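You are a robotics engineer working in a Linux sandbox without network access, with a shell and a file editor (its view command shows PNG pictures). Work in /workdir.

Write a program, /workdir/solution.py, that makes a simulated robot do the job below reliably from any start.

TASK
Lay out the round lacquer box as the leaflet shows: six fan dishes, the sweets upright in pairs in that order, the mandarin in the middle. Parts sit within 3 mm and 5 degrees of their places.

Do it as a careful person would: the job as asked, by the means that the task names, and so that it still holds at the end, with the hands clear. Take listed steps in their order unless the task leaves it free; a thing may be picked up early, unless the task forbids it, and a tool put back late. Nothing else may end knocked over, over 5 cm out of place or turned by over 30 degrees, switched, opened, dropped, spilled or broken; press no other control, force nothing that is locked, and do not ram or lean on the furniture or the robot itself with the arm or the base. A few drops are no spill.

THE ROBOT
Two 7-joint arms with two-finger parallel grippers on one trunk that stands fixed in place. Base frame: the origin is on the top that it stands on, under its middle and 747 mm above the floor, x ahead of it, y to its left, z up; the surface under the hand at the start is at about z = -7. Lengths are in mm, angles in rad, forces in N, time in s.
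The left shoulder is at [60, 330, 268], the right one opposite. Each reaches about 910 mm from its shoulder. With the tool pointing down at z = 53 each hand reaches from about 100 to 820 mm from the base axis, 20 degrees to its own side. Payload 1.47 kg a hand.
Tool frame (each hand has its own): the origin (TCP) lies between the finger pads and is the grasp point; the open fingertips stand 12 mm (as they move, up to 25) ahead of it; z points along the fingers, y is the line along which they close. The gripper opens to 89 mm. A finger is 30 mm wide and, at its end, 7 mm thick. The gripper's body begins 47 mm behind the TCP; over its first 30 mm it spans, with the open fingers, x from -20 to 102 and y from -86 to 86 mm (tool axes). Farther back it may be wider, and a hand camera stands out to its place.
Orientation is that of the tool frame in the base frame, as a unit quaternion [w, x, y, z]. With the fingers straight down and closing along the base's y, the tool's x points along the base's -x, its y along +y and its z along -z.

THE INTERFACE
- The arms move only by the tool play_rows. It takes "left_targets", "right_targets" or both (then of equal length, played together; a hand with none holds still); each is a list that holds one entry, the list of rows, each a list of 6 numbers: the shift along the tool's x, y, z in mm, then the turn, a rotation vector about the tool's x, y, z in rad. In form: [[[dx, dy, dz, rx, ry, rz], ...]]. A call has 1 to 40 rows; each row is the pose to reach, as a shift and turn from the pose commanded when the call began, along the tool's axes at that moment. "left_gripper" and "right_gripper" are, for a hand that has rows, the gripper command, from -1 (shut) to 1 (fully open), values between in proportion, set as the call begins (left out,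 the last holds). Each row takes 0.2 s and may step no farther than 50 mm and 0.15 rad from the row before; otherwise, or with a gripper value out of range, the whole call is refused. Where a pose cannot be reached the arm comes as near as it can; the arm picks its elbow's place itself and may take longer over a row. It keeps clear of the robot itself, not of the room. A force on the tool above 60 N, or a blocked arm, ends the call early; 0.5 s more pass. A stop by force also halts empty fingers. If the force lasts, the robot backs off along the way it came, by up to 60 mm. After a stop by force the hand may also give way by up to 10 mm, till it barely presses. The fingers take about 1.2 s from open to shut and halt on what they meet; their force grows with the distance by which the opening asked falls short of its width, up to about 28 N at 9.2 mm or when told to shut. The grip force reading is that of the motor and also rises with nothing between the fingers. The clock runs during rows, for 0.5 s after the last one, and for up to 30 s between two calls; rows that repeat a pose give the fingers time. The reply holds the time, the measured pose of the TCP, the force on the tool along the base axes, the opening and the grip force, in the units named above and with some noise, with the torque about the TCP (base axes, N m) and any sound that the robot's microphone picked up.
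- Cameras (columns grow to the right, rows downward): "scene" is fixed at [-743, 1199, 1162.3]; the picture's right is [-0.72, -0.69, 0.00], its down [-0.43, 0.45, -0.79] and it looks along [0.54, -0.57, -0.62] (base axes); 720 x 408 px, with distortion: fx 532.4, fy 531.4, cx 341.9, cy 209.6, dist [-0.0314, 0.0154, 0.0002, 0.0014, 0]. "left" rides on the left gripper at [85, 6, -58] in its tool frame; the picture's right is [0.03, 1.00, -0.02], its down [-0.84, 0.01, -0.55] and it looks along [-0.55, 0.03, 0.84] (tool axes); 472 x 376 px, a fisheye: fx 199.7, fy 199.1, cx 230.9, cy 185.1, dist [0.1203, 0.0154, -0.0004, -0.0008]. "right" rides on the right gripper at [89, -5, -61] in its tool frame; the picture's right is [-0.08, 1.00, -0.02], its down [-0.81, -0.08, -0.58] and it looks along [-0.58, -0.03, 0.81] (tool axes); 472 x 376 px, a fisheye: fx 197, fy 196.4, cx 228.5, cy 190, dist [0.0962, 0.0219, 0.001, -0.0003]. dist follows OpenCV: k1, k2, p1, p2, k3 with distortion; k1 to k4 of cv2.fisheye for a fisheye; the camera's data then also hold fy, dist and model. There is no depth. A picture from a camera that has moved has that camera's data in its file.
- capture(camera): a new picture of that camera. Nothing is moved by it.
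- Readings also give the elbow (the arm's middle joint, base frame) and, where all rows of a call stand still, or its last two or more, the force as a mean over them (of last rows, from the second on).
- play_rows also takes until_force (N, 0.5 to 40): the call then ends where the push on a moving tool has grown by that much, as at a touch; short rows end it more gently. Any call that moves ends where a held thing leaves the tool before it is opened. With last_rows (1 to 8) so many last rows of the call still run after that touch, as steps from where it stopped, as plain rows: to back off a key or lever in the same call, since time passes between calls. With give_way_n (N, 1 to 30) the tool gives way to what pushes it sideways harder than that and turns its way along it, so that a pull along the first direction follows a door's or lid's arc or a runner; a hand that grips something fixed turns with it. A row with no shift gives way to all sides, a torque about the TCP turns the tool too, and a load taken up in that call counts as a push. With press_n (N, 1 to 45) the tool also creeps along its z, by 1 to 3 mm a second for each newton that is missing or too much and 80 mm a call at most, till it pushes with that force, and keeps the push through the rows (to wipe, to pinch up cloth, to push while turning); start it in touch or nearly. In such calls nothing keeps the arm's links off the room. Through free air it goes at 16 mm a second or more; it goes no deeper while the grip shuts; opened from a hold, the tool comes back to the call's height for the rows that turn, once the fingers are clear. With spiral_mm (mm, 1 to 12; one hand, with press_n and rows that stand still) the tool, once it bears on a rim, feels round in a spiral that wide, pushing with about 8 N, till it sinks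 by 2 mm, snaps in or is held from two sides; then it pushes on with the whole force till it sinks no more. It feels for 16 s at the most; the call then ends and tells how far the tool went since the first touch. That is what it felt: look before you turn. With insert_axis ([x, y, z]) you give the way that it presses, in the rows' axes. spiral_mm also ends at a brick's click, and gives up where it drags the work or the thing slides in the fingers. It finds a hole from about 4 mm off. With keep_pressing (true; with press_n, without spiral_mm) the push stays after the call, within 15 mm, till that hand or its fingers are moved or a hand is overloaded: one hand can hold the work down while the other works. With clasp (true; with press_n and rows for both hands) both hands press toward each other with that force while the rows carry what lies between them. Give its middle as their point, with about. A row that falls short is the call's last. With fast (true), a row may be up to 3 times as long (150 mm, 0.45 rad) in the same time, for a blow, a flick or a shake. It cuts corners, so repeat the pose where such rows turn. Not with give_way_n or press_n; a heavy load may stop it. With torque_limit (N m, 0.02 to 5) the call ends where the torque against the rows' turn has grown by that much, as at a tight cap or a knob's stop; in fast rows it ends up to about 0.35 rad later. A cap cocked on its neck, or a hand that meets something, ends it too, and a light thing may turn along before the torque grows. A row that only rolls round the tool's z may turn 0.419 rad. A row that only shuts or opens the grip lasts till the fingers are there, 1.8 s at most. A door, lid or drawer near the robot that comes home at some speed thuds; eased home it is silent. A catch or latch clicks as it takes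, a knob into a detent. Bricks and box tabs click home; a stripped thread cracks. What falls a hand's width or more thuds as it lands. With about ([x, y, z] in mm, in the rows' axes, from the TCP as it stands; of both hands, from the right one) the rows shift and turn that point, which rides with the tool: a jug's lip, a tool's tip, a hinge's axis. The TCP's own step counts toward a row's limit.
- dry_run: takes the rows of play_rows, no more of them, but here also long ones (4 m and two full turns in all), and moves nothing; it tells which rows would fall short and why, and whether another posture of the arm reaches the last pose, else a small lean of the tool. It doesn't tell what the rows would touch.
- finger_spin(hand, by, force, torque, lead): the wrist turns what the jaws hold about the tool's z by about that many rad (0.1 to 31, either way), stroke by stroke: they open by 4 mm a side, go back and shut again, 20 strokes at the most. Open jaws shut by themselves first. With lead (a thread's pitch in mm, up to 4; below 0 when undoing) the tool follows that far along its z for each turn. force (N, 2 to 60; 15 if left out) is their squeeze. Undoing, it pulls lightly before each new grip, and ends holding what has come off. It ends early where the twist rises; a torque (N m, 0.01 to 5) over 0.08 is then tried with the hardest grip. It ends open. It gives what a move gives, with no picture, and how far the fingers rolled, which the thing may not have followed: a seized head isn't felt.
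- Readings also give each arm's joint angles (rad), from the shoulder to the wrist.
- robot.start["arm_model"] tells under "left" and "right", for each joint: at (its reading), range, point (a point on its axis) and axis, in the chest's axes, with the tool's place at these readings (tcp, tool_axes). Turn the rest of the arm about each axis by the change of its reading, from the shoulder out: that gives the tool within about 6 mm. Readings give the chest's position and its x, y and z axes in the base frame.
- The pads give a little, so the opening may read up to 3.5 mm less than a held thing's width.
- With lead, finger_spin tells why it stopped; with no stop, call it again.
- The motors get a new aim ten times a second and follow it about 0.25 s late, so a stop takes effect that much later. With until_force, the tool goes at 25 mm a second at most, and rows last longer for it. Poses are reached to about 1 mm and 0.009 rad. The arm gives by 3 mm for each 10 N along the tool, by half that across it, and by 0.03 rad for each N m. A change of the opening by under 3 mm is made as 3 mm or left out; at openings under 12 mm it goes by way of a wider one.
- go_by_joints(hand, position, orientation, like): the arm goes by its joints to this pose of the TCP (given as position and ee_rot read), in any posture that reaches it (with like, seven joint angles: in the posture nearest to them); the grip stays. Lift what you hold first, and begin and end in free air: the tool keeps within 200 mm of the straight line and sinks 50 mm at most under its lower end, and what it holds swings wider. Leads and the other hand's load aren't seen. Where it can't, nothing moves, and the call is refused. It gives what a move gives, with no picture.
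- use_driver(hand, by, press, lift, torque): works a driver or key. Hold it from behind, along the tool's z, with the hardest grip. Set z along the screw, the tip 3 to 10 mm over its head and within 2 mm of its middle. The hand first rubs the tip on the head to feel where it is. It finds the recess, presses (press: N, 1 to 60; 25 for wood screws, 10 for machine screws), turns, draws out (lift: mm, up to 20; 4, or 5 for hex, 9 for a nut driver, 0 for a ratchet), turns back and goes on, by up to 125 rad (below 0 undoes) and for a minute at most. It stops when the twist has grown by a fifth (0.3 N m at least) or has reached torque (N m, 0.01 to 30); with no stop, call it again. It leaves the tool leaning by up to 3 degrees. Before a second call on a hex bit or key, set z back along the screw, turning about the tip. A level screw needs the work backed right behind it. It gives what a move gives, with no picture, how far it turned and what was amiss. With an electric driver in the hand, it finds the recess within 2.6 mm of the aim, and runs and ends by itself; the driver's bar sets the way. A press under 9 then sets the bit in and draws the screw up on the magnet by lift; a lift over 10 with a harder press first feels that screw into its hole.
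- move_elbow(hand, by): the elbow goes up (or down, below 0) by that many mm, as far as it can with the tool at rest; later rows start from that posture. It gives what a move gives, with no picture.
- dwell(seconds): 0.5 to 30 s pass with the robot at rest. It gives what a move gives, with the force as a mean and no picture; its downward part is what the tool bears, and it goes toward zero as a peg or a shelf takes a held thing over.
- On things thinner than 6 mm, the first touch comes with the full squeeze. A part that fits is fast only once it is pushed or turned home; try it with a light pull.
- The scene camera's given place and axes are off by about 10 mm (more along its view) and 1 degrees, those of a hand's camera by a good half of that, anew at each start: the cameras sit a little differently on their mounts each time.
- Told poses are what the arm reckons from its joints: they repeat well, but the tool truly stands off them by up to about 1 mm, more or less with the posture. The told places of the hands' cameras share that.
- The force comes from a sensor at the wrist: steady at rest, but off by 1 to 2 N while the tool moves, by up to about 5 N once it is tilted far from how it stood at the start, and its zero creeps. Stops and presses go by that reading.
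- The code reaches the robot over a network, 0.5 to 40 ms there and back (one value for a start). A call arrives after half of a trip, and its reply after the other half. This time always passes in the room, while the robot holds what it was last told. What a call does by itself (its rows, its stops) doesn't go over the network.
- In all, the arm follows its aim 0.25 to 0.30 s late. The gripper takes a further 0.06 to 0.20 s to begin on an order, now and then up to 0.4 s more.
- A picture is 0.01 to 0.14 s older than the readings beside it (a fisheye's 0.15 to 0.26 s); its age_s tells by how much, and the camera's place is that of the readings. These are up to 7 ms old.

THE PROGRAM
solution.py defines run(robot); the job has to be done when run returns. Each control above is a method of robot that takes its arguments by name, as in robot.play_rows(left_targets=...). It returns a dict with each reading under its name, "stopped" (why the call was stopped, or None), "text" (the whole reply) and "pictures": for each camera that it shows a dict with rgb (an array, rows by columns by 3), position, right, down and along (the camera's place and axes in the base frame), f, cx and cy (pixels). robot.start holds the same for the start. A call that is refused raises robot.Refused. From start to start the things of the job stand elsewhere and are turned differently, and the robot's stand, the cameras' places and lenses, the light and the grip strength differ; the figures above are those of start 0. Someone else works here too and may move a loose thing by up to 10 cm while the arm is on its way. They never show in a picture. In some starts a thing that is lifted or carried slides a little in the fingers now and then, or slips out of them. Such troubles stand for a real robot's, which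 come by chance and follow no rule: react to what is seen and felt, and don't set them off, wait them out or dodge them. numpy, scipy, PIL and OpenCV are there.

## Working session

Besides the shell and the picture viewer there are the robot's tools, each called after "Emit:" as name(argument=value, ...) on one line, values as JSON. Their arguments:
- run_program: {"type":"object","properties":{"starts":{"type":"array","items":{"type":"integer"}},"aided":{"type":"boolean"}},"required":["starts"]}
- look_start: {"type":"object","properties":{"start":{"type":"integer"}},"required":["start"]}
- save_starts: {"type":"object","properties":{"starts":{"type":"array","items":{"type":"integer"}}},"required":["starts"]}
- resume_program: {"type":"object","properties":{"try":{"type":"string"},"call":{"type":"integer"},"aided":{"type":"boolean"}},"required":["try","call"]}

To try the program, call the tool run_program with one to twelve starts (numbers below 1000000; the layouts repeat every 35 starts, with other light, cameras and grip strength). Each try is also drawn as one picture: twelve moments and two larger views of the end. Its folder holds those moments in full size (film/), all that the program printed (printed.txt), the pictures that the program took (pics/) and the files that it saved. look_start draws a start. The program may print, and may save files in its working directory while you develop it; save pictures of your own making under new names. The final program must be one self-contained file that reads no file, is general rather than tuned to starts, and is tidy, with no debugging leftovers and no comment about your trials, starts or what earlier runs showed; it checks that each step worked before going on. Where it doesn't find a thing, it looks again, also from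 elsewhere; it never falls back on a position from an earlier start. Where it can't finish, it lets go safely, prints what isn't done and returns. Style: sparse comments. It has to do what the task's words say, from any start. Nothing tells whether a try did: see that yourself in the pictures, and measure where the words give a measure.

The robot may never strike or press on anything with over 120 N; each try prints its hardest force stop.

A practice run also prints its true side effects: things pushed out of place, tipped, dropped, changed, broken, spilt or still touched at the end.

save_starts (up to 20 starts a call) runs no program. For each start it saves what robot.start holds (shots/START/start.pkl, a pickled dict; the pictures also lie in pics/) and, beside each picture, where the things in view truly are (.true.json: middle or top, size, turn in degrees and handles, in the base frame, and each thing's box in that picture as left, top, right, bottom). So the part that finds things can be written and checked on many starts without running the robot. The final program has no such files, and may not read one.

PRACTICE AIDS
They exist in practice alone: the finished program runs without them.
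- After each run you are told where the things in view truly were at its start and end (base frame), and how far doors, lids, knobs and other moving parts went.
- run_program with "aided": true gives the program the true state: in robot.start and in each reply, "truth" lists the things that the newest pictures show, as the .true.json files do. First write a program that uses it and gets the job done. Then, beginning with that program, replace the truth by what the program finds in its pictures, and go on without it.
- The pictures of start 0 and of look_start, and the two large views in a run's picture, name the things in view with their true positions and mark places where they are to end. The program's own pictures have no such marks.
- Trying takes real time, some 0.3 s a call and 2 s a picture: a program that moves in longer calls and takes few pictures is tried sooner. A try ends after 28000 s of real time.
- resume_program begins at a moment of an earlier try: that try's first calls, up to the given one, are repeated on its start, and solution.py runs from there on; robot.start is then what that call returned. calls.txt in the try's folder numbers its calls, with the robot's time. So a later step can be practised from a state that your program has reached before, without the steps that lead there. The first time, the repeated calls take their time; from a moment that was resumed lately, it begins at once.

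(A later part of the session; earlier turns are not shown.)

```bash
cd /workdir && cat src/f_scene.py src/g_plan.py
```

```text
class Scene:
    """What is known of the table: the box, the parts of the set, and the room around them."""

    def __init__(self):
        self.box = self.tray = self.room = self.first_yaw = self.first_room = None
        self.white = np.array([-0.15, 0.2])
        self.things = []

    def placed(self, key):
        return next((thing for thing in self.things if thing.place == key), None)

    def loose(self, kind):
        return [thing for thing in self.things if thing.kind == kind and thing.place is None]

    def dishes_in_box(self):
        return [thing for thing in self.things if thing.kind == "dish" and thing.place is not None]

    def unseen(self, kinds):
        """One entry for each part of these kinds whose whereabouts are not known."""
        known = [thing.kind for thing in self.things]
        return [kind for kind in kinds for _ in range(len(PLACES[kind]) - known.count(kind))]

    def parts(self, near, without=None, reach=190):
        return [thing for thing in self.things if thing is not without and span(thing.at - near) < reach]

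    def bodies(self, near, without=None, reach=190):
        return [body for body in (self.box, self.tray) if body] + self.parts(near, without, reach)

    def tray_gap(self, points):
        return self.tray.level_gap(points) if self.tray else np.full(points.shape[:-1], 999.0)

    def set_gap(self, points, without=None):
        """Level distance from the box and the parts."""
        gap = span(points - self.box.at) - BOX_RADIUS * self.box.scale
        for thing in self.things:
            if thing is not without:
                gap = np.minimum(gap, thing.distance(points * [1, 1, 0] + (thing.at[2] + 2) * UP))
        return gap

    def covered(self, points, margin=0.0):
        return np.min([self.set_gap(points), self.tray_gap(points), stand_gap(points * [1, 1, 0])], 0) < margin

    def in_box(self, at):
        return span(at - self.box.at) < BOX_RADIUS * self.box.scale

    def astray(self, thing):
        """Whether a part has to go to a free spot before it can be put in its place."""
        off_limits = self.tray_gap(thing.at) > 0 if thing.kind in SWEETS else self.in_box(thing.at)
        return thing.place is None and (off_limits or thing.tipped or thing.at[2] > self.floor(thing.at) + 1)

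    def floor(self, at):
        """The height at which a round thing stands at this place."""
        height = TRAY_FLOOR if self.tray_gap(at) < 0 else 0.0
        if self.in_box(at):
            height = BOX_FLOOR + DISH_FLOOR * (span(at - self.box.at) > DISH_INNER * self.box.scale)
        return height * self.box.scale

    def target(self, key):
        """A part in its place. A sweet's place lies halfway between what the box and its dish say."""
        target = self.box.place(key)
        dish = self.placed(key[:1]) if len(key) == 2 else None
        if dish:
            cell = self.box.place(key[:1])
            by_dish = dish.at + turned(target.at - cell.at, dish.yaw - cell.yaw)
            target.at[:2] = (target.at + by_dish)[:2] / 2
        return target

    def move_box(self, box):
        for thing in self.things:
            if self.in_box(thing.at):
                thing.at = box.at + turned(thing.at - self.box.at, box.yaw - self.box.yaw)
                thing.yaw += box.yaw - self.box.yaw
        self.box = box

    def track_box(self, views, held=()):
        """Fit the box anew; False if it is not about where it was."""
        dishes = [dish for dish in self.dishes_in_box() if dish.place not in [thing.place for thing in held]]
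        lines, past = box_lines(self.box, dishes), self.parts(self.box.at) + list(held)
        box, share = fit_box(views, self.box, lines, past)
        if share < 0.85:
            box, share = best_fit([(box, share + 0.02)] + seek_box(views, self.box, lines, (-6, -3, 0, 3, 6), past))
        if share > 0.6:
            self.move_box(box)
        return share > 0.6

    def locate_box(self, views):
        """Fit the box, also if it has been moved; its cells keep their numbers."""
        lines, fits = box_lines(self.box, self.dishes_in_box()), []
        for at in box_spots(views, self.box, lines):
            fits += seek_box(views, replace(self.box, at=at), lines, range(-24, 25, 4))
        box, share = best_fit(fits)
        if share > 0.5:
            self.move_box(box)
        return self.track_box(views)

    def track(self, views, thing):
        """Fit a part anew; False if it is not about where it was."""
        past = self.bodies(thing.at, thing, 130)
        if thing.tipped:
            return True
        if thing.kind == "dish":
            fitted, share = fit_dish(views, thing, past, (3, 2) if thing.place else (8, 5, 3, 2.5))
            found = share > 0.65
        else:
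            fitted, share = fit_round(views, thing, past)
            found = share > 0.58 and contrast(views, fitted) > 0.085 and colour_misfit(views, fitted, self.white) < 6
        if found:
            thing.at, thing.yaw = fitted.at, fitted.yaw
        return found

    def in_rolling_range(self, points):
        """Whether a sweet can have got to these places; what stood there from the first is something else."""
        distance = np.minimum(span(points - self.box.at) - BOX_RADIUS, self.tray_gap(points))
        return (distance < 220) & (self.first_room.gap(points * [1, 1, 0]) > 0)

    def vacancy(self, kind, around, reach):
        """A test for the places around here at which there may be a further part of this kind."""
        known = [thing.at for thing in self.things if kind == "dish" or thing.kind != "dish"]

        def vacant(points):
            apart = np.min([span(points - at) for at in known] + [stand_gap(points + 20 * UP) + 15], 0)
            free = (span(points - around) < reach + 10) & (apart > 18) & (points[..., 0] > 70)
            return free & (self.in_rolling_range(points) if kind in SWEETS else self.room.gap(points + 140 * UP) > 0)
        return vacant

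    def detect(self, views, kinds, around, reach):
        """Forget the loose parts of these kinds around a place, and find those that stand there afresh."""
        self.things = [thing for thing in self.things if thing.kind not in kinds or self.in_box(thing.at) or span(thing.at - around) > reach]
        scale, missing, vacant = self.box.scale, self.unseen(kinds), self.vacancy(kinds[0], around, reach)
        if "dish" in missing:
            self.things += find_dishes(views, scale, self.covered, vacant)[:len(missing)]
        elif missing:
            spots = find_rounds(views, missing, scale, around, reach + 40, self.floor, vacant)
            if len(missing) > 6 and len(spots) > 6:
                self.white = np.median([colours_of(views, fits[0])[1, :2] for fits in spots[:10]], 0)
            self.things += name_rounds(views, spots, self.white)

    def guesses(self, views, kind, around, reach):
        """What may be a missing part of this kind, however it lies; best first."""
        if kind == "dish":
            known = [thing for thing in self.things if thing.kind == kind]
            fits = [fit_dish(best_views(views, spot.at), spot, fallen=True) for spot in rim_spots(views, self.box.scale, around, reach, known)]
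            return [dish for dish, share in sorted(fits, key=lambda fit: -fit[1]) if share > 0.65]
        spots = find_rounds(views, [kind], self.box.scale, around, reach + 40, self.floor, self.vacancy(kind, around, reach), 0.2)
        costs = {thing: unlikeness(views, thing, self.white) for thing, in spots}
        return sorted((thing for thing in costs if costs[thing] < 7), key=costs.get)

    def confirm(self, views, guess, eye):
        """Fit a guess at any height on the line of sight to it, and keep it if it is what it seemed."""
        past, sight = self.bodies(guess.at, None, 130), (eye - guess.middle) / (eye - guess.middle)[2]
        guesses = [guess] + [replace(guess, at=guess.at + (height - guess.at[2]) * sight, up=UP) for height in range(0, 46, 5)]
        if guess.kind == "dish":
            thing, share = lie_of_dish(views, guesses[:8:2])
            if share > 0.6 and all(np.linalg.norm(thing.at - other.at) > 12 for other in self.things if other.kind == "dish"):
                self.adopt(thing, min(self.floor(thing.at), BOX_FLOOR * thing.scale), 0 if thing.tipped else 2.5)
            return
        thing, share = lie_of_round(views, guesses, past)
        floor, room = self.floor(thing.at), nearest_gap(past, thing.middle[None])[0]
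        if share > 0.42 and room > 7 and thing.at[2] > floor - 3 and colour_misfit(views[:1], thing, self.white) < 4:
            if thing.shape is BALL:
                thing = lie_of_ball(views, thing, past, thing.at[2] - floor - 1.3 * self.in_box(thing.at))
            elif thing.shape is COOKIE:
                thing = lie_of_cookie(views, thing, past, floor)
            self.adopt(thing, floor, 5.0)

    def adopt(self, thing, floor, doubt):
        """Take a part into the scene: on the floor if it is within doubt of that, and in a free place if it is near one."""
        if thing.lowest < floor + doubt:
            thing.at[2] += floor - thing.lowest
            misses = {key: span(self.target(key).at - thing.at) for key in PLACES[thing.kind] if not self.placed(key)}
            thing.place = min((key for key in misses if misses[key] < 28 and not thing.tipped), key=misses.get, default=None)
        self.things.append(thing)




TILTS, BACK_TILTS = (0.0, 0.2, 0.35, 0.5, 0.65, 0.85), (-0.3, -0.45)
ROLLING_TILTS = (-0.45, -0.25, 0.0, 0.3, 0.6, 0.85, 1.05)
HOVER, CARRY = 60.0, 47.0
COST_LIMIT = 14.0
CRAMPED, VERY_CRAMPED = 3.0, 9.0


@dataclass(frozen=True, eq=False)
class Grasp:
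    """How a part sits in the hand: its foot from the TCP and its yaw, both against the tool's yaw."""
    tilt: float
    offset: np.ndarray
    turn: float
    width: float
    tight: float
    loose: float
    cost: float

    def poses(self, hand, at, yaws):
        return hand.poses(at - turned(self.offset, yaws), yaws, self.tilt)

    def held(self, thing, tcp, yaw):
        return replace(thing, at=tcp + turned(self.offset, yaw), yaw=yaw + self.turn)


@dataclass(eq=False)
class Move:
    cost: float
    hand: Hand
    thing: Thing
    grasp: Grasp
    opening: float
    pick: np.ndarray
    target: Thing
    put: np.ndarray
    is_push: bool = False
    rolled: Grasp = None

    def end_near(self, pose):
        return min(self.pick, self.put, key=lambda end: span(end - pose))


def tilt_cost(tilt):
    return 2 * tilt + 10 * excess(tilt - 0.6)


def round_grasps(thing):
    """Sweets are held near one end of the pads, which keeps the fingers off the side wall of their dish."""
    shape, scale = thing.shape, thing.scale
    width = shape.width * scale
    tight, loose = width - shape.squeeze, width + (8 if shape is MANDARIN else 1.3)
    for tilt in TILTS:
        for along in (0,) if shape is MANDARIN and tilt < 0.3 else (-9,) if tilt else (-8, 8):
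            edge, rib = np.array([[along, 0, 0], [-RIB_HALF, 0, -RIB_START]] + tip_ahead(tight) * UP) @ tool_axes(0, tilt).T
            height = shape.grip_height * scale
            if shape is not MANDARIN:
                height = min(height, (DISH_HEIGHT - DISH_FLOOR) * scale - rib[2] + edge[2])
            yield Grasp(tilt, edge - height * UP, 0.0, width, tight, loose, tilt_cost(tilt))


def push_grasps(ball):
    """A ball against one pad, which stays above the rim of the dish."""
    width = BALL_AT_RIM * ball.scale
    for tilt, opening, side in product(TILTS, (width + 8, 70 * ball.scale, FULLY_OPEN), (-1, 1)):
        for along in (-11.5,) if tilt else (-8, 0, 8):
            points = [[along, side * (opening - width) / 2, 0], [-PLATE_HALF, 0, 0]] + tip_ahead(opening) * UP
            middle, low = points @ tool_axes(0, tilt).T
            offset = np.r_[middle[:2], low[2] - 0.5 - (DISH_HEIGHT - DISH_FLOOR) * ball.scale]
            yield Grasp(tilt, offset, -side * np.pi / 2, opening, opening, opening, tilt_cost(tilt) + abs(along) / 30)


def drag_grasps(cookie, opening=13.0):
    """A cookie under the fingertips, which press on it lightly."""
    for tilt, turn in product(TILTS, np.radians(np.arange(0, 360, 30))):
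        touch = tool_axes(0, tilt) @ [-PLATE_HALF if tilt else 0, 0, tip_ahead(opening)]
        yield Grasp(tilt, touch - (COOKIE.height * cookie.scale - 1.7) * UP, turn, opening, opening, opening, tilt_cost(tilt))


def tip_grasps(sweet, along, depth, tilts, width=None):
    """A fallen sweet at the very tips, which reach to `depth` below its middle; it stays there as the hand leans."""
    width = width or np.sqrt((sweet.shape.width * sweet.scale) ** 2 - 4 * min(depth, 0) ** 2)
    tight = width - sweet.shape.squeeze - (0.4 if depth > 0 else 0.7)
    return [Grasp(tilt, tool_axes(0, tilt) @ [along, 0, tip_ahead(tight) - depth] + sweet.at - sweet.middle, 0.0,
                  width, tight, width + 8, excess(-depth) / 3) for tilt in tilts]


def fallen_holds(sweet):
    """Yaws with their grasps: about its middle, or else by what stands above the rim of a dish."""
    yaws = bearing(sweet.up) + np.radians(np.arange(0, 360, 15))
    slant, is_ball = np.abs(unit(yaws + np.pi / 2) @ sweet.up), sweet.shape is BALL
    for along, depth in product((-8, 4), (2, -3)):
        yield yaws[slant < (0.72 if is_ball else 0.4)], tip_grasps(sweet, along, depth, ROLLING_TILTS)
    depth = np.clip(sweet.middle[2] - (BOX_FLOOR + DISH_HEIGHT) * sweet.scale - 0.8, -8, 2)
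    for along in (-11, 11):
        if is_ball:
            yield yaws[slant < 0.72], tip_grasps(sweet, along, depth, [0.0])
        elif slant.max() > 0.9:
            yield yaws[slant > 0.99 * slant.max()], tip_grasps(sweet, along / 2, depth - 1, [0.0], COOKIE.height * sweet.scale + 1)


def dish_grasps(dish, to_box):
    """Across the dish, or else by one wall; on the way to the box, only by what will stand above it."""
    scale, deep = dish.scale, 9.0 if to_box else 13.0
    holds = [([-1.1, 0, DISH_HEIGHT], 0.0, 60.7, deep, 0.0)]
    holds += [(RIM_POINTS[k], bearing(RIM_NORMALS[k]), 5.0, depth, 3.5 if to_box else 2.0)
              for k, depth in ((7, deep), (15, deep), (23, deep), (54, 12.0), (73, 12.0))]
    for (point, closing, width, depth, cost), tilt in product(holds, TILTS if to_box else TILTS + BACK_TILTS):
        slope, way = max(np.tan(abs(tilt)), 1e-6), np.copysign(1, tilt)
        to_middle = (scale * depth * slope - min(30 * np.cos(tilt), scale * depth / slope)) / 2
        on_rim = tool_axes(0, tilt) @ [-way * PLATE_HALF, 0, tip_ahead(scale * width - 2)] + [way * to_middle, 0, scale * depth]
        point = dish.tip(dish.at + scale * turned(point, dish.yaw)) - dish.at
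        for turn in (np.pi / 2 - closing, -np.pi / 2 - closing):
            yield Grasp(tilt, on_rim - turned(point, turn - dish.yaw), turn, scale * width, scale * width - 10,
                        scale * width + 7, cost + 3 * abs(tilt) + 15 * excess(slope - depth / 30))


def shortfall(gaps, wanted, leeway):
< truncated lines 296-351 >
...and.from_polar(np.array([[a, *route, b] for route in routes]))
        points = finger_points(opening)[::8] if load is None else load
        bodies = self.scene.bodies(start[:3], without, 2000)
        lengths = hand.effort(routes[:, :-1], routes[:, 1:]).sum(1) / 20
        lengths += excess(routes[:, 1, 2] - level) / (300 if load is None else 80)

        def risk(poses):
            low = hand.carried(poses, points)
            gaps = np.minimum(nearest_gap(bodies, low, 5.0), stand_gap(low, hand.side) - 5)
            return self.risk(hand, poses, opening) + shortfall(gaps, 5, 1.5) + shortfall(self.scene.room.gap(low), 10, 6)

        at_ends = risk(np.array([start, goal]))
        best, choice = np.inf, 0
        for index in np.argsort(lengths, kind="stable"):
            if lengths[index] < best:
                poses = hand.between(routes[index, :-1], routes[index, 1:], np.linspace(0, 1, 13)[1:]).reshape(-1, 5)
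                excused = [cost * (span(poses - end) < 25) for cost, end in zip(at_ends, (start, goal))]
                cost = lengths[index] + excess(risk(poses) - np.maximum(*excused)).max()
                best, choice = min((best, choice), (cost, index))
        return list(routes[choice, 1:])

    def carry_route(self, hand, thing, grasp, start, put):
        level = max(CARRY * thing.scale, thing.at[2] + 15) + 15 * thing.tipped - grasp.offset[2]
        outline = RIM_POINTS[::3] * [1, 1, 0] if thing.kind == "dish" else thing.shape.radius * CIRCLE[::6]
        load = (grasp.offset + thing.scale * turned(outline, grasp.turn)) @ tool_axes(0, grasp.tilt)
        start = at_height(start, max(level, start[2]))
        return [start] + self.route(hand, start, at_height(put, level), grasp.width, level, load, thing)

    def stands(self, hand, ideal):
        """Poses beside some ideal ones from which to take a picture, and their costs."""
        shifts = np.concatenate([np.zeros((1, 3))] + [reach * CIRCLE[::9] for reach in (35, 80, 140, 210)])
        poses = ideal[:, None] + np.pad(shifts, ((0, 0), (0, 2)))
        costs = self.risk(hand, poses, FULLY_OPEN) + stretch(hand, poses[..., :3]) / 4 + span(shifts) / 60
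        costs += shortfall(self.scene.room.gap(hand.carried(poses, lattice([-15, 15], [-50, 0, 50], [20]).reshape(-1, 3))), 10, 6)
        return poses.reshape(-1, 5), costs.ravel()

    def viewpoints(self, hand, at, height, turn):
        """Poses from which the hand's camera looks down on a place, past the fingers, and their costs."""
        yaws = turn + np.linspace(0, 2 * np.pi, 12, endpoint=False)
        ideal = hand.poses(at * [1, 1, 0] + height * UP - tool_axes(yaws, 0.3) @ hand.mount[0], yaws, 0.3)
        poses, costs = self.stands(hand, ideal)
        sights = normalised(at - hand.carried(poses, hand.mount[0][None])[:, 0])
        low_in_picture = (sights * (hand.frame(poses) @ hand.mount[1][:, 1])).sum(1)
        return poses, costs + (excess(low_in_picture + 0.1) / 0.06) ** 2

    def picks(self, hand, thing, grasp, yaws):
        """The poses at which a part can be taken, with the best opening for each and its cost."""
        poses, bodies = grasp.poses(hand, thing.at, yaws), self.scene.bodies(thing.at, thing)
        openings = grasp.width + np.array([14, 8, 3])
        costs = np.array([self.finger_risk(hand, poses, opening, bodies, wanted, 1.2) + cost
                          for opening, wanted, cost in zip(openings, (3.0, 2.5, 0.5), (0, 0.4, 4))])
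        cost = (costs.min(0) + self.finger_risk(hand, poses, grasp.width, bodies, 0.0, 1.0)
                + self.risk(hand, poses, openings[0], bodies) + self.misgiving(hand, poses, self.failed))
        return poses, openings[costs.argmin(0)], cost

    def puts(self, hand, thing, grasp, target):
        """The poses at which a part can be let go, and their costs."""
        bodies = self.scene.bodies(target.at, thing)
        if target.place and thing.kind != "dish":
            flips = [0, np.pi] if grasp.tilt else [np.pi * (grasp.offset[0] < 0)]
            flip, askew, inward, aside = lattice(flips, np.radians(np.arange(-16, 17, 4)), np.arange(0.5, 3.1, 0.5),
                                                 [0.4, 1.2]).reshape(-1, 4).T
            to_wall = target.yaw + target.place[1] * np.pi / 2
            at = target.at - inward[:, None] * unit(target.yaw) - aside[:, None] * unit(to_wall)
            poses = grasp.poses(hand, at, to_wall + askew + flip)
            rib = tool_axes(0, grasp.tilt)[2] @ [-RIB_HALF, 0, tip_ahead(grasp.tight) - RIB_START]
            poses = at_height(poses, target.at[2] + (DISH_HEIGHT - DISH_FLOOR) * thing.scale - rib)
            cost = (self.finger_risk(hand, raised(poses, 2.5), grasp.tight, bodies, 2.5, 1.0) + 0.1 * inward ** 2
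                    + self.finger_risk(hand, raised(poses, 1.5), grasp.loose, bodies, 1.0, 1.0) + 0.3 * aside ** 2)
        else:
            yaws = np.array([target.yaw - grasp.turn]) if target.place else np.radians(np.arange(0, 360, 30))
            poses = grasp.poses(hand, target.at, yaws)
            cost = self.finger_risk(hand, poses, grasp.loose, bodies, 1.0, 0.8)
        return poses, cost + self.risk(hand, poses, grasp.loose, bodies) + self.misgiving(hand, poses, self.failed)

    def push_poses(self, hand, sweet, grasp, target, yaws):
        """Where pushes begin and end, and how far from its target each leaves the sweet."""
        ways = unit(yaws + grasp.turn)
        ends = sweet.at + excess(ways @ (target.at - sweet.at))[..., None] * ways
        starts = sweet.at - (2.0 if grasp.width > sweet.extent else 0.6) * ways
        return grasp.poses(hand, starts, yaws), grasp.poses(hand, ends, yaws), span(ends - target.at)

    def pushes(self, sweet, target):
        """Ways to slide a sweet nearer to a place."""
        moves, bodies, error = [], self.scene.bodies(sweet.at, sweet, 150), target.at - sweet.at
        is_flat = sweet.shape is COOKIE and span(sweet.up) < 0.3
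        for hand, grasp in product(self.hands, drag_grasps(sweet) if is_flat else push_grasps(sweet)):
            yaws = bearing(error) - grasp.turn + np.radians(np.arange(-56, 57, 7))
            starts, ends, rests = self.push_poses(hand, sweet, grasp, target, yaws)
            useful = (rests < span(error) - 0.4) & (hand.strain(starts) < COST_LIMIT)
            if useful.any():
                starts, ends = starts[useful], ends[useful]
                costs = (grasp.cost + 5 * rests[useful] / span(error) + self.risk(hand, starts, grasp.loose, bodies)
                         + self.misgiving(hand, starts, self.failed) + hand.effort(hand.pose, starts) / 40)
                for poses, leeway in ((starts, 0.8), (ends, 1.2)):
                    costs += self.finger_risk(hand, raised(poses, 1.5), grasp.loose, bodies, 2.0, leeway)
                moves += [Move(cost, hand, sweet, grasp, grasp.loose, start, target, end, True)
                          for cost, start, end in zip(costs, starts, ends) if cost < COST_LIMIT]
        return moves

    def cramp(self, at):
        """How awkward a place is for both hands."""
        nearest = min(span(at - hand.base) for hand in self.hands)
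        return min(stretch(hand, at) for hand in self.hands) + excess(200 - nearest) / 10

    def handy_turn(self, keys):
        """The turn of the box that brings the first of these places to hand, and the next ones if it can."""
        box = self.scene.box

        def cost(turn):
            cramps = np.array([self.cramp(replace(box, yaw=box.yaw + turn).place(key).at) for key in keys])
            later = np.minimum(cramps / self.cramp_limit, 1) @ 0.7 ** np.arange(len(keys))
            return 2 * cramps[0] + 3 * later + 0.4 * (abs(turn) + abs(wrapped(box.yaw + turn - self.scene.first_yaw)))

        return min(np.radians([k for k in range(-120, 121, 15) if abs(k) > 15]), key=cost)

    def arc(self, hand, dish, grasp, turn):
        """The poses by which a dish takes the box round with it."""
        box, turns = self.scene.box, np.linspace(0, turn, int(abs(turn) / 0.3) + 2)
        way = grasp.poses(hand, box.at + turned(dish.at - box.at, turns), dish.yaw + turns - grasp.turn)
        way[:, 3] = np.unwrap(way[:, 3])
        return way

    def box_turns(self, turn):
        """Ways to turn the box where it stands, with a dish for a handle, by preference an empty one."""
        scene, moves = self.scene, []
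        for hand, dish in product(self.hands, scene.dishes_in_box()):
            for grasp in (grasp for grasp in dish_grasps(dish, True) if grasp.width > 20):
                way = self.arc(hand, dish, grasp, turn)
                _, (opening,), (cost,) = self.picks(hand, dish, grasp, np.array([dish.yaw - grasp.turn]))
                cost += (self.risk(hand, way, opening) + self.misgiving(hand, way, self.failed))[1:].max()
                cost += grasp.cost + len(scene.parts(dish.at, dish, 35))
                moves.append(Move(cost, hand, dish, grasp, opening, way[0], replace(dish, yaw=dish.yaw + turn), way[-1], True))
        return [move for move in moves if move.cost < COST_LIMIT]

    def spare_places(self, thing, targets):
        """Free spots, on the table or for a sweet on the tray, from where some hand can go on to the box."""
        scene, spots = self.scene, level_grid(0, step=12).reshape(-1, 3)
        room = {"dish": 75, "mandarin": 50}.get(thing.kind, 30)
        if thing.kind in SWEETS:
            gaps = np.where(scene.tray_gap(spots) < -30, scene.set_gap(spots, thing), 0)
        else:
            gaps = np.min([scene.set_gap(spots, thing), scene.tray_gap(spots), stand_gap(spots), scene.room.gap(spots)], 0)

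        onward = np.min([stretch(hand, spots) + min(stretch(hand, target.at) for target in targets)
                         for hand in self.hands], 0)
        costs = onward + excess(room - gaps) + span(spots - thing.at) / 200 + 99 * (span(spots - thing.at) < 25)
        places = []
        while len(places) < 5 and gaps[costs.argmin()] > room - 6:
            spot = spots[costs.argmin()]
            places.append(replace(thing, at=spot + scene.floor(spot) * UP, place=None, up=UP))
            costs[span(spots - spot) < 50] = np.inf
        return places

    def moves(self, things, targets):
        """Ways to bring one of the parts to one of the targets."""
        moves = []
        for hand, thing in product(self.hands, things):
            is_dish = thing.kind == "dish"
            for grasp in dish_grasps(thing, targets[0].place) if is_dish else round_grasps(thing):
                yaws = np.array([thing.yaw - grasp.turn]) if is_dish else np.radians(np.arange(0, 360, 7.5))
                yaws = yaws[hand.strain(grasp.poses(hand, thing.at, yaws)) < COST_LIMIT]
                if not len(yaws) or grasp.cost > COST_LIMIT:
                    continue
                picks, openings, pick_costs = self.picks(hand, thing, grasp, yaws)
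                pick_costs += grasp.cost + hand.effort(hand.pose, picks) / 150 + span(thing.at - hand.base) / 1500
                for target in targets if pick_costs.min() < COST_LIMIT else []:
                    puts, put_costs = self.puts(hand, thing, grasp, target)
                    costs = pick_costs[:, None] + put_costs + hand.effort(picks[:, None], puts) / 80
                    moves += [Move(costs[k].min(), hand, thing, grasp, openings[k], picks[k], target, puts[costs[k].argmin()])
                              for k in np.argsort(costs.min(1))[:8]]
        return [move for move in moves if move.cost < COST_LIMIT]

    def plan(self, things, targets):
        """Moves to a target and, where these are all awkward, to a handier spot first."""
        moves = self.moves(things, targets)
        for thing in things if cheapest(moves) > 5 else []:
            for spare in self.spare_places(thing, targets):
                onward = self.moves([spare], targets)
                moves += dearer(self.moves([thing], [spare]), cheapest(onward) + 1) if onward else []
        return moves

    def rolls(self, sweet, places):
        """Ways to set a tipped sweet down more upright, by leaning the hand that holds it."""
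        moves, unavoidable = [], max(np.arccos(sweet.up[2]) - 1.5, 0.15)
        for hand, (yaws, grasps) in product(self.hands, fallen_holds(sweet)):
            ends = [min(((place, *put) for place in places for put in zip(*self.puts(hand, sweet, grasp, place))), key=lambda end: end[2])
                    for grasp in grasps]
            for grasp in grasps:
                picks, openings, pick_costs = self.picks(hand, sweet, grasp, yaws)
                pick_costs += shortfall(hand.carried(picks, finger_points(grasp.tight))[..., 2], self.scene.floor(sweet.at), 0.3)
                for rolled, (place, put, cost) in zip(grasps, ends):
                    lean = excess(np.arccos(0.999 * sweet.up @ hand.frame(picks) @ tool_axes(0, rolled.tilt)[2]) - unavoidable)
                    costs = grasp.cost + pick_costs + cost + np.minimum(8 * lean, 4 + lean)
                    moves += [Move(costs[k], hand, sweet, grasp, openings[k], picks[k], place, put, rolled=rolled)
                              for k in np.argsort(costs)[:2] if costs[k] < COST_LIMIT]
        return moves

    def removals(self, thing):
        """Ways to bring a part to a free spot, however it lies."""
        places, is_sweet = self.spare_places(thing, [self.scene.box]), thing.kind in SWEETS
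        moves = self.moves([thing], places) if places and not (is_sweet and thing.tipped) else []
        return moves + (dearer(self.rolls(thing, places), 3 * bool(moves)) if places and is_sweet and cheapest(moves) > 3 else [])

    def rescues(self, thing):
        """Ways to remove a fallen part, or else to slide it clear or to remove the sweets that hem it in."""
        scene, moves = self.scene, self.removals(thing)
        tries = sum(span(pose[:3] - thing.at) < 45 for _, pose, _ in self.failed)
        beside = [other for other in scene.parts(thing.at, thing, 45) if other.kind in SWEETS]
        if thing.kind == "dish":
            return sum((self.removals(other) for other in beside if other.at[2] > thing.at[2] - 4), []) or moves
        if thing.kind in SWEETS and cheapest(moves) + 2 * tries > 8:
            spots = thing.middle + 7 * CIRCLE
            clearer = spots[nearest_gap(scene.bodies(thing.at, thing), spots).argmax()]
            moves = dearer(moves + dearer(self.pushes(thing, replace(thing, at=clearer)), 2 if tries % 2 else 8), 2 * tries)
            moves += dearer(sum(map(self.removals, beside), []), 11)
        return moves

    def approach(self, hand, goal):
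        return self.route(hand, hand.pose, goal, hand.opening, min(goal[2], 90)) if self.scene.room else [goal]

    def whole_way(self, move):
        carry = [] if move.is_push else self.carry_route(move.hand, move.thing, move.grasp, move.pick, move.put)
        return self.approach(move.hand, raised(move.pick, HOVER)) + [move.pick] + carry + [move.put]
```

```bash
cd /workdir && cat src/h_job.py
```

```text
FINAL_SLACK, KNOCKED = 1.9, 6.0


class Job:
    def __init__(self, robot):
        self.robot = robot
        self.troubles = Trouble, robot.Refused
        self.hands = [Hand(robot, "right"), Hand(robot, "left")]
        self.scene = Scene()
        self.planner = Planner(self.scene, self.hands)
        self.hand = self.hands[0]
        self.holding = None
        self.hints, self.box_lost = {}, False

    def use(self, hand):
        """Only one hand works at a time; the other waits out of the way."""
        if hand is not self.hand:
            self.go(self.hand.rest)
        self.hand = hand
        if hand.contorted:
            self.straighten()

    def straighten(self):
        self.go(self.hand.overhead(-0.5, 360))
        with suppress(self.robot.Refused):
            self.hand.straighten()

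    def go(self, goal):
        self.hand.follow(self.planner.approach(self.hand, goal))

    def open_to(self, opening):
        """The jaws do not move by less than 3 mm, so small changes go by way of a wider opening."""
        change = opening - self.hand.opening
        if 0.8 < change < 3 and opening < FULLY_OPEN:
            self.hand.settle_at(opening + 5)
        if not -1.5 < change < 0.8:
            self.hand.open_to(opening)

    # Looking

    def look_from(self, poses, costs, opening=FULLY_OPEN):
        """A picture from the cheapest of these poses that the hand reaches."""
        hand, refused = self.hand, []
        for _ in range(10):
            pose = poses[np.argmin(costs + self.planner.misgiving(hand, poses, refused, 3.0))]
            if hand.out_of_reach(self.planner.approach(hand, pose) + [raised(pose, 15)]) is None:
                self.go(pose)
                self.open_to(opening)
                return hand.look()
            refused.append((hand, pose, 4.0))
        raise Trouble("no viewpoint is in reach")

    def inspect(self, at, height, turn=0.0):
        """Two pictures from over a place, with the wrist rolled in between."""
        options = {hand: self.planner.viewpoints(hand, at, height, turn) for hand in self.hands}
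        self.use(min(options, key=lambda hand: np.sort(options[hand][1])[:6].mean() + 0.5 * (hand is not self.hand)))
        poses, costs = options[self.hand]
        return [self.look_from(poses, costs + weight * np.abs(np.abs(poses[:, 3] - self.hand.pose[3]) - apart))
                for apart, weight in ((0.0, 0.1), (2.0, 2.0))]

    def survey(self, turn):
        """Pictures of the whole table from high up."""
        views = []
        for hand in self.hands:
            self.use(hand)
            self.go(hand.rest)
            self.open_to(FULLY_OPEN)
            for outward, radius in ((0.1 + turn, 400), (-0.85 + turn, 400), (-1.1 + turn, 240), (1.1, 400)):
                hand.follow([hand.overhead(outward, radius)])
                views.append(hand.look())
        return views

    def calibrate(self, hand):
        """Find how the hand's camera sits by looking at the box all round, and the table's height by touch."""
        self.use(hand)
        box = self.scene.box
        views = [self.look_from(*self.planner.stands(hand, np.array([[*box.at[:2], *stand]])))
                 for stand in ((180, 2.8, 0.25), (100, 0.8, 0), (100, 2.3, 0), (100, 3.9, 0), (100, 5.5, 0), (170, 4.6, 0.3))]
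        for scale in (1.0, 1.06, 0.94):
            at = find_box(views, scale)
            error, box, _ = fit_mount(views, np.zeros(6), Box(box.at if at is None else at, -np.pi / 2, scale), 6, (18, 12, 8, 4))
            box, _ = best_fit(seek_box(views, box, box_lines(box), range(-28, 29, 4)))
            error, box, share = fit_mount(views, error, box, 6, (3, 2))
            if share > 0.7:
                break
        else:
            raise Trouble("the box could not be measured")
        hand.table = self.feel_table(box)
        hand.mount_error, box, _ = fit_mount(views, error, replace(box, at=box.at * [1, 1, 0]), 0.02, (3, 2, 2))
        self.scene.box = replace(box, yaw=wrapped(box.yaw + np.pi / 2, SIXTH) - np.pi / 2)

    def feel_table(self, box):
        """The table's height in the base frame, from a light touch on the floor of the box."""
        hand, opening = self.hand, 16.0
        reach = BOX_FLOOR * box.scale + tip_ahead(opening)
        places = [box.place(key) for key in PLACES["mandarin"] + PLACES["dish"]]
        poses = np.array([[*place.at + tip_ahead(opening) * UP, np.pi, 0] for place in places])
        for touch in poses[np.argsort(self.planner.risk(hand, poses, opening) + (np.arange(7) > 0))]:
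            if hand.out_of_reach(self.planner.approach(hand, raised(touch, 70)) + [raised(touch, -6)]) is None:
                break
        else:
            return self.hands[0].table
        self.go(raised(touch, 70))
        self.open_to(opening)
        hand.follow([raised(touch, 26)])
        if hand.lower(raised(touch, 4), 3.0) < 2:
            hand.lower(raised(touch, -6), 0.6)
        table = hand.position[2] - reach
        hand.follow([raised(touch, 70)])
        if abs(table - hand.table - box.at[2]) > 4.5:
            raise Trouble("the box was not felt where it was seen")
        return table

    def prepare(self, attempt):
        scene, views = self.scene, self.survey(0.07 * attempt)
        at = find_box(views)
        if at is None:
            raise Trouble("the box was not found")
        scene.box, scene.tray, scene.things = Box(at, -np.pi / 2, 1.0), None, []
        for hand in self.hands:
            hand.wood = wood_chroma([view for view in views if view.hand is hand], scene.box)
        scene.tray = find_tray(views, scene.box)
        scene.room = Room(views, scene.covered)
        self.hands.sort(key=lambda hand: span(at - hand.base))
        for hand in self.hands:
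            self.calibrate(hand)
        for view in views:
            view.correct(view.hand.mount_error)
        self.map_table(views if span(scene.box.at - at) < 15 else self.survey(0.0))
        scene.first_yaw, scene.first_room = scene.box.yaw, scene.room
        scene.detect(self.inspect(scene.tray.at, 240), SWEETS, scene.tray.at, 170)

    def find_box(self, turn=0.0):
        views = self.inspect(self.scene.box.at, 210, turn)
        if not self.scene.locate_box(views):
            raise Trouble("the box was lost from sight")
        self.box_lost = False
        return views

    def map_table(self, views):
        """Find the tray, the parts that stand on the table and the room around them."""
        scene = self.scene
        scene.tray = find_tray(views, scene.box) or scene.tray
        if scene.tray is None:
            raise Trouble("the tray was not found")
        for kind in ("dish", "mandarin"):
            scene.detect(views, [kind], scene.box.at, 650)
        for dish in scene.loose("dish"):
            if dish.belief < 0.8:
                scene.detect(self.inspect(dish.at, 270), ["dish"], dish.at, 30)
        scene.things = [thing for thing in scene.things if thing.kind != "dish" or thing.belief > 0.66]
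        scene.room = Room(views, scene.covered)

    def examine(self, guess, eye):
        """Look from above and from all round at what may be a missing part."""
        self.use(min(self.hands, key=lambda hand: stretch(hand, guess.at) + 0.5 * (hand is not self.hand)))
        hand, planner = self.hand, self.planner
        poses, costs = planner.viewpoints(hand, guess.at, 175, 0.0)
        views = [self.look_from(poses, costs + hand.effort(poses, hand.pose) / 8)]
        height = self.scene.floor(guess.at) + (62 if guess.kind in SWEETS else 100)
        for roll in sorted((0.8, 2.35, 3.9, 5.5), reverse=hand.pose[3] > np.pi):
            views.append(self.look_from(*planner.stands(hand, np.array([[*guess.at[:2], height, roll, 0.0]]))))
        self.scene.confirm(views, guess, eye)

    def recognise(self, views, kind, around, reach):
        """Check the known parts around a place, then examine what else is there. True if one of this kind was found."""
        scene, kinds = self.scene, [kind]
        for thing in scene.parts(around, None, min(reach, 110)):
            if not scene.track(views, thing) and not self.measure(thing, self.hand.pose, FULLY_OPEN):
                scene.things.remove(thing)
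                kinds.append(thing.kind)
        missing = len(scene.unseen([kind]))
        for sought in dict.fromkeys(kinds):
            tried = []
            for guess in scene.guesses(views, sought, around, reach):
                if scene.unseen([sought]) and len(tried) < 3 and all(span(guess.at - at) > 15 for at in tried):
                    tried.append(guess.at)
                    self.examine(guess, best_views(views, guess.at)[0].position)
        return len(scene.unseen([kind])) < missing

    def search(self, kind, attempt):
        """Look for a part where it may have got to, then in the box, on the tray and over the whole table."""
        scene, searched = self.scene, []
        for at in (*self.hints.pop(kind, ()), scene.box.at, scene.tray.at):
            at = scene.box.at if scene.in_box(at) else at
            if all(span(at - other) > 40 for other in searched):
                searched.append(at)
                views = self.find_box(attempt) if scene.in_box(at) else self.inspect(at, 220 + 5 * (attempt % 5), attempt)
                if self.recognise(views, kind, at, 170):
                    return
        views = self.survey(0.07 * (attempt % 4))
        self.map_table(views)
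        if scene.unseen([kind]) and self.recognise(views, kind, scene.box.at, 700):
            scene.room = Room(views, scene.covered)

    def lose(self, thing, *places):
        """Forget a part, so that it is looked for and examined at these places."""
        self.scene.things.remove(thing)
        self.hints[thing.kind] = places

    def follow_box(self, views, held=()):
        if not self.scene.track_box(views, held):
            self.box_lost = True
            raise Trouble("the box is not where it was")

    def measure(self, thing, near, opening):
        """Measure a part and its neighbours from straight above, with the hand near a pose. False if it is gone."""
        scene, hand, views = self.scene, self.hand, []
        poses, costs = self.planner.viewpoints(hand, thing.at, 175, hand.yaw(near))
        for wish in (hand.effort(poses, near) / 8, 2 * np.abs(np.abs(poses[:, 3] - near[3]) - 1.6)):
            views.append(self.look_from(poses, costs + wish, opening))
            if scene.in_box(thing.at):
                self.follow_box(views, [thing])
            for other in sorted(scene.parts(thing.at, thing, 65), key=lambda other: other.kind != "dish"):
                scene.track(views, other)
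            if scene.track(views, thing):
                return True
        return False

    # Moving things

    def choose(self, moves):
        """The cheapest of the moves that the arm can make."""
        planner, refused = self.planner, []
        for _ in range(min(len(moves), 16)):
            move = min(moves, key=lambda m: m.cost + np.sum(planner.misgiving(m.hand, np.array([m.pick, m.put]), refused)))
            moves.remove(move)
            self.use(move.hand)
            short = move.hand.out_of_reach(planner.whole_way(move))
            if short is None:
                planner.failed += refused
                return move
            refused.append((move.hand, move.end_near(short), 4.0))
        planner.failed, planner.cramp_limit = planner.failed + refused if refused else [], CRAMPED
        self.straighten()
        raise Trouble("no grasp is in reach")

    def close_in(self, thing, near, opening):
        if not self.measure(thing, near, opening):
            self.lose(thing, thing.at)
            raise Trouble(f"the {thing.kind} is not where it was")

    def reach_down(self, move, pose, opening):
        """Bring the fingers down beside a part."""
        self.go(raised(pose, 35))
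        self.open_to(opening)
        if self.hand.lower(pose, 2.0) > (3.5 if move.is_push else 2.5):
            self.lose(move.thing, move.thing.at)
            raise Trouble(f"the fingers met something beside the {move.thing.kind}")

    def take(self, move):
        """Look at the part and grip it. False if the move has to be planned anew."""
        hand, thing, grasp, was = move.hand, move.thing, move.grasp, replace(move.thing)
        self.close_in(thing, move.pick, move.opening)
        yaw = hand.yaw(move.pick) + thing.yaw - was.yaw
        (pick,), (opening,), (cost,) = self.planner.picks(hand, thing, grasp, np.array([yaw]))
        if span(thing.at - was.at) > 8 or abs(pick[3] - move.pick[3]) > 0.2 or cost > move.cost + 2:
            return False
        self.reach_down(move, pick, opening)
        if thing.kind in SWEETS:
            tight = hand.pinch(grasp.tight)
            grasp = replace(move.rolled or grasp, tight=tight, loose=max(grasp.loose, tight + 3.1))
        else:
            hand.settle_at(grasp.tight)
        aside = turned(pick[:3] + hand.table * UP - hand.position, -yaw) * [1, 0, 1]
        self.holding = replace(move, pick=pick, grasp=replace(grasp, offset=grasp.offset + aside))
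        if not -7 < hand.opening - grasp.width < 3 or thing.kind == "dish" and not hand.clamps:
            raise Trouble(f"the {thing.kind} is not squarely in the fingers")
        return True

    def carry(self, move):
        """Bring the part over its target. Returns the move as it now has to end."""
        planner, hand, thing, grasp, target = self.planner, move.hand, move.thing, move.grasp, move.target
        hand.follow(planner.carry_route(hand, thing, grasp, hand.pose, move.put), 30.0)
        if target.place is not None:
            self.follow_box([hand.look()], [grasp.held(thing, hand.pose[:3], hand.yaw(hand.pose))])
            target = self.scene.target(target.place)
        puts, costs = planner.puts(hand, thing, grasp, target)
        put = puts[np.argmin(costs + 10 * (puts[:, 3] - move.put[3]) ** 2)]
        hand.follow([at_height(put, hand.pose[2])], 15.0)
        return replace(move, target=target, put=put)

    def seat(self, move, asides, slack):
        """Lower a part till it bears, trying a little aside where it or a finger catches on an edge."""
        hand = self.hand
        above = hand.lower(raised(move.put, 16), 3.0) + 16
        for aside in [[0, 0]] + asides if above < 24 else []:
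            goal = move.put + np.r_[turned(np.r_[aside, 0], move.target.yaw), 0, 0]
            if any(aside):
                hand.follow([raised(hand.pose, 3), raised(goal, above + 3)], 5.0)
            above = hand.lower(raised(goal, -2), 1.2) - 2
            if move.thing.kind == "dish" and not hand.clamps:
                raise Trouble("the dish has slipped out")
            if above < slack:
                return
        raise Trouble(f"the {move.thing.kind} does not go into its place")

    def release_in_dish(self, grasp, scale):
        """Open far enough to free a sweet, but not so far that the dish hangs on the backs of the fingers."""
        hand, room = self.hand, (DISH_OUTER - DISH_INNER - 2 * DISH_WALL) * scale - 2 * PLATE_THICK - 1.1
        for _ in range(3):
            hand.settle_at(grasp.loose)
            if grasp.width < hand.opening < room:
                return
            hand.settle_at(min(grasp.tight, hand.opening - 3))
        hand.settle_at(grasp.loose)

    def set_down(self, move):
        """Lower the part and let it go. False if it may have slipped out before that."""
        hand, thing, grasp, place = move.hand, move.thing, move.grasp, move.target.place
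        if not place:
            self.seat(move, [], 24 if thing.tipped else 10)
        elif thing.kind == "dish":
            self.seat(move, [[0, 1.3], [0, -1.3], [1.2, 0], [-1.2, 0]], 3.5)
        else:
            self.seat(move, [[-0.9, -0.9 * place[1]], [0.9, -0.9 * place[1]]], 4.5)
        if thing.kind in SWEETS:
            hand.move(at_height(hand.pose, hand.position[2] - hand.table + 1.3), 2.0)
        was_held = hand.feels_load()
        if place and thing.kind in SWEETS:
            self.release_in_dish(grasp, thing.scale)
        else:
            hand.settle_at(grasp.loose + 1)
        self.holding, left = None, grasp.held(thing, hand.pose[:3], hand.yaw(hand.pose))
        thing.at, thing.yaw, thing.place = np.r_[left.at[:2], move.target.at[2]], left.yaw, place
        self.withdraw()
        return was_held

    def withdraw(self):
        hand, pose = self.hand, self.hand.pose
        hand.move(raised(pose, 14), 4.0)
        hand.follow([raised(pose, HOVER)])

    def transfer(self, move):
        thing = move.thing
        if self.take(move):
            origin, was_astray = thing.at, self.scene.astray(thing)
            was_held = self.set_down(self.carry(self.holding))
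            if not was_astray and not self.measure(thing, self.hand.pose, self.hand.opening):
                self.lose(thing, origin, thing.at)
                raise Trouble(f"the {thing.kind} has not arrived")
            if was_astray and not was_held:
                self.lose(thing, origin, thing.at)
            elif was_astray or not was_held:
                self.lose(thing, thing.at, origin)

    def push(self, move):
        hand, sweet, was = move.hand, move.thing, move.thing.at
        self.close_in(sweet, move.pick, move.opening)
        target = self.scene.target(sweet.place) if sweet.place else move.target
        start, end, rest = self.planner.push_poses(hand, sweet, move.grasp, target, hand.yaw(move.pick))
        if span(sweet.at - was) < 3 and rest < span(sweet.at - target.at) - 0.2:
            self.reach_down(move, start, move.opening)
            if hand.move(end, 1.2):
                hand.move(end, 1.2)
            hand.move(raised(hand.between(end, start, 1.5 / span(end - start))[0], 12), 4.0)
            hand.follow([raised(end, HOVER)])
            sweet.at = move.grasp.held(sweet, end[:3], hand.yaw(end)).at
            if sweet.tipped:
                self.lose(sweet, sweet.at)
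            else:
                self.close_in(sweet, move.pick, move.opening)

    def turn_box(self, move):
        """Turn the box on the spot by one of its dishes, and ease that dish back to the middle of its play."""
        scene, hand, dish, turn = self.scene, move.hand, move.thing, move.target.yaw - move.thing.yaw
        if not self.take(move):
            return
        grasp, self.holding, self.box_lost = self.holding.grasp, None, True
        try:
            for pose in self.planner.arc(hand, dish, grasp, turn)[1:]:
                stopped = hand.move(pose, 15.0)
                scene.move_box(replace(scene.box, yaw=scene.box.yaw + wrapped(hand.yaw(hand.pose) + grasp.turn - dish.yaw)))
                if stopped or not hand.clamps:
                    raise Trouble("the box does not turn with its dish")
            self.follow_box([hand.look()], [dish])
            hand.move(at_height(grasp.poses(hand, dish.at, dish.yaw - grasp.turn), hand.pose[2]), 2.0)
        finally:
            hand.settle_at(grasp.loose + 1)
        self.withdraw()
        self.find_box()
        self.close_in(dish, self.hand.pose, FULLY_OPEN)

    def miss(self, key):
        """How far the part at a place is off, in mm; a dish's turn counts 3 mm to 5 degrees."""
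        thing, target = self.scene.placed(key), self.scene.target(key)
        turn = np.degrees(abs(wrapped(thing.yaw - target.yaw))) if thing.kind == "dish" else 0
        return max(span(thing.at - target.at), 0.6 * turn)

    def let_go(self):
        """Put whatever may be held back where it came from, or else down, and draw the hand up."""
        hand, move, self.holding = self.hand, self.holding, None
        if move:
            places = move.thing.at, hand.pose[:3]
            self.lose(move.thing, *(places if hand.feels_load() else places[::-1]))
            if hand.clamps or move.thing.kind != "dish":
                with suppress(*self.troubles):
                    if span(hand.pose - move.pick) > 3:
                        hand.follow(self.planner.carry_route(hand, move.thing, move.grasp, hand.pose, move.pick), 30.0)
                hand.lower(at_height(hand.pose, move.pick[2]), 1.5)
            hand.settle_at(max(move.grasp.loose, hand.opening + 3))
        above = hand.to_polar(at_height(hand.pose, max(hand.pose[2], 90)))
        for outward in (0, 15, 40, 80, -40):
            if not hand.move(hand.from_polar(above + [outward, 0, 0, 0, 0]), 15.0):
                break

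    def wrong(self, kind, slack):
        """The places that need work. Each correction of a part makes the next one less worth while."""
        tolerance = max(slack, 2.2 if kind == "dish" else 1.6 if kind == "mandarin" else 1.2)
        return [key for key in PLACES[kind] if not self.scene.placed(key)
                or self.miss(key) > tolerance + 0.35 * self.scene.placed(key).corrections]

    def needed_turn(self, kind, keys):
        """Places right beside an arm's column are turned away from it; the box goes back before the mandarin."""
        scene, planner = self.scene, self.planner
        if scene.placed(()):
            return 0.0
        if kind == "mandarin":
            back = np.clip(wrapped(scene.first_yaw - scene.box.yaw), -2.6, 2.6)
            return back if abs(back) > 0.2 else 0.0
        if planner.cramp(scene.target(keys[0]).at) < planner.cramp_limit:
            return 0.0
        return planner.handy_turn(keys[:1] + [key for key in sum(PLACES.values(), []) if not scene.placed(key)])

    def make(self, moves):
        """Make the best of some moves; one that fails is less likely to be chosen again."""
        move = self.choose(moves)
        try:
            (self.transfer if not move.is_push else self.turn_box if move.thing.kind == "dish" else self.push)(move)
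        except self.troubles:
            self.planner.failed.append((move.hand, move.end_near(move.hand.pose), 3.0))
            raise
        return move

    def rescue(self, thing):
        moves = self.planner.rescues(thing)
        if moves:
            move = self.make(moves)
            self.planner.failed.append((move.hand, move.pick, 1.5))
        else:
            self.lose(thing, thing.at)

    def advance(self, kind, keys, attempt):
        """One move towards having parts of this kind at these places."""
        scene, planner = self.scene, self.planner
        askew = next((scene.placed(key) for key in keys if scene.placed(key)), None)
        if not askew and not scene.loose(kind):
            return self.search(kind, attempt)
        keys = [askew.place] if askew else [key for key in keys if planner.cramp(scene.target(key).at) < planner.cramp_limit] or keys
        turn, targets = self.needed_turn(kind, keys), [scene.target(key) for key in keys]
        moves = turn and (planner.box_turns(turn) or planner.box_turns(turn / 2))
        if askew and not moves:
            askew.corrections += 1
            moves = kind in SWEETS and planner.pushes(askew, targets[0])
            if not moves and kind in SWEETS and self.miss(askew.place) < 2.7:
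                return self.measure(askew, self.hand.pose, self.hand.opening)
        return self.make(moves or planner.plan([askew] if askew else scene.loose(kind), targets))

    def step(self, kind, slack, attempt):
        """See to whatever has been lost, has fallen or has been knocked aside, or else go on with this kind."""
        scene, kinds = self.scene, list(PLACES)
        self.hints = {lost: places for lost, places in self.hints.items() if scene.unseen([lost])}
        strays = [thing for thing in scene.things if scene.astray(thing)]
        knocked = [earlier for earlier in kinds[:kinds.index(kind)] if self.wrong(earlier, KNOCKED)]
        if self.box_lost:
            self.find_box(attempt)
        elif self.hints:
            self.search(next(iter(self.hints)), attempt)
        elif strays:
            self.rescue(max(strays, key=lambda thing: thing.at[2]))
        elif knocked:
            self.advance(knocked[0], self.wrong(knocked[0], KNOCKED), attempt)
        else:
            self.advance(kind, self.wrong(kind, slack), attempt)

    def succeeds(self, action, *arguments):
        try:
            action(*arguments)
            return True
        except self.troubles as trouble:
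            print(f"Trying again: {trouble}")
            self.let_go()
            return False

    def fill(self, kind, slack=0.0):
        """Work until all places of this kind hold their part."""
        for attempt in range(30 + 3 * len(PLACES[kind])):
            if self.wrong(kind, slack):
                self.succeeds(self.step, kind, slack, attempt)
        if not all(map(self.scene.placed, PLACES[kind])):
            raise Trouble(f"a {kind} could not be placed")

    def review(self):
        """Look closely at every part in the box. True if all are in their places."""
        scene = self.scene
        self.succeeds(self.find_box)
        for thing in sorted(scene.things, key=lambda thing: bearing(thing.at - scene.box.at)):
            thing.corrections = 0
            if thing.kind != "dish" and not self.box_lost:
                self.succeeds(self.close_in, thing, self.hand.pose, FULLY_OPEN)
        return not self.box_lost and not any(self.wrong(kind, FINAL_SLACK) for kind in PLACES)

    def lay_out(self):
        for hand in self.hands:
            hand.follow([at_height(hand.pose, HIGH), hand.rest])
        if not any(self.succeeds(self.prepare, attempt) for attempt in range(5)):
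            raise Trouble("the set was not found")
        for kind in PLACES:
            self.fill(kind)
        for _ in range(3):
            if self.review():
                break
            for kind in PLACES:
                self.fill(kind, FINAL_SLACK)


def run(robot):
    job = Job(robot)
    try:
        job.lay_out()
    except job.troubles as trouble:
        print(f"Giving up: {trouble}")
    with suppress(*job.troubles):
        job.let_go()
        job.go(job.hand.rest)
    for kind, keys in PLACES.items():
        wrong = [key for key in keys if not job.scene.placed(key) or job.miss(key) > 3]
        if wrong:
            print(f"Not done: {kind}, {len(wrong)} of {len(keys)} not in place")
```

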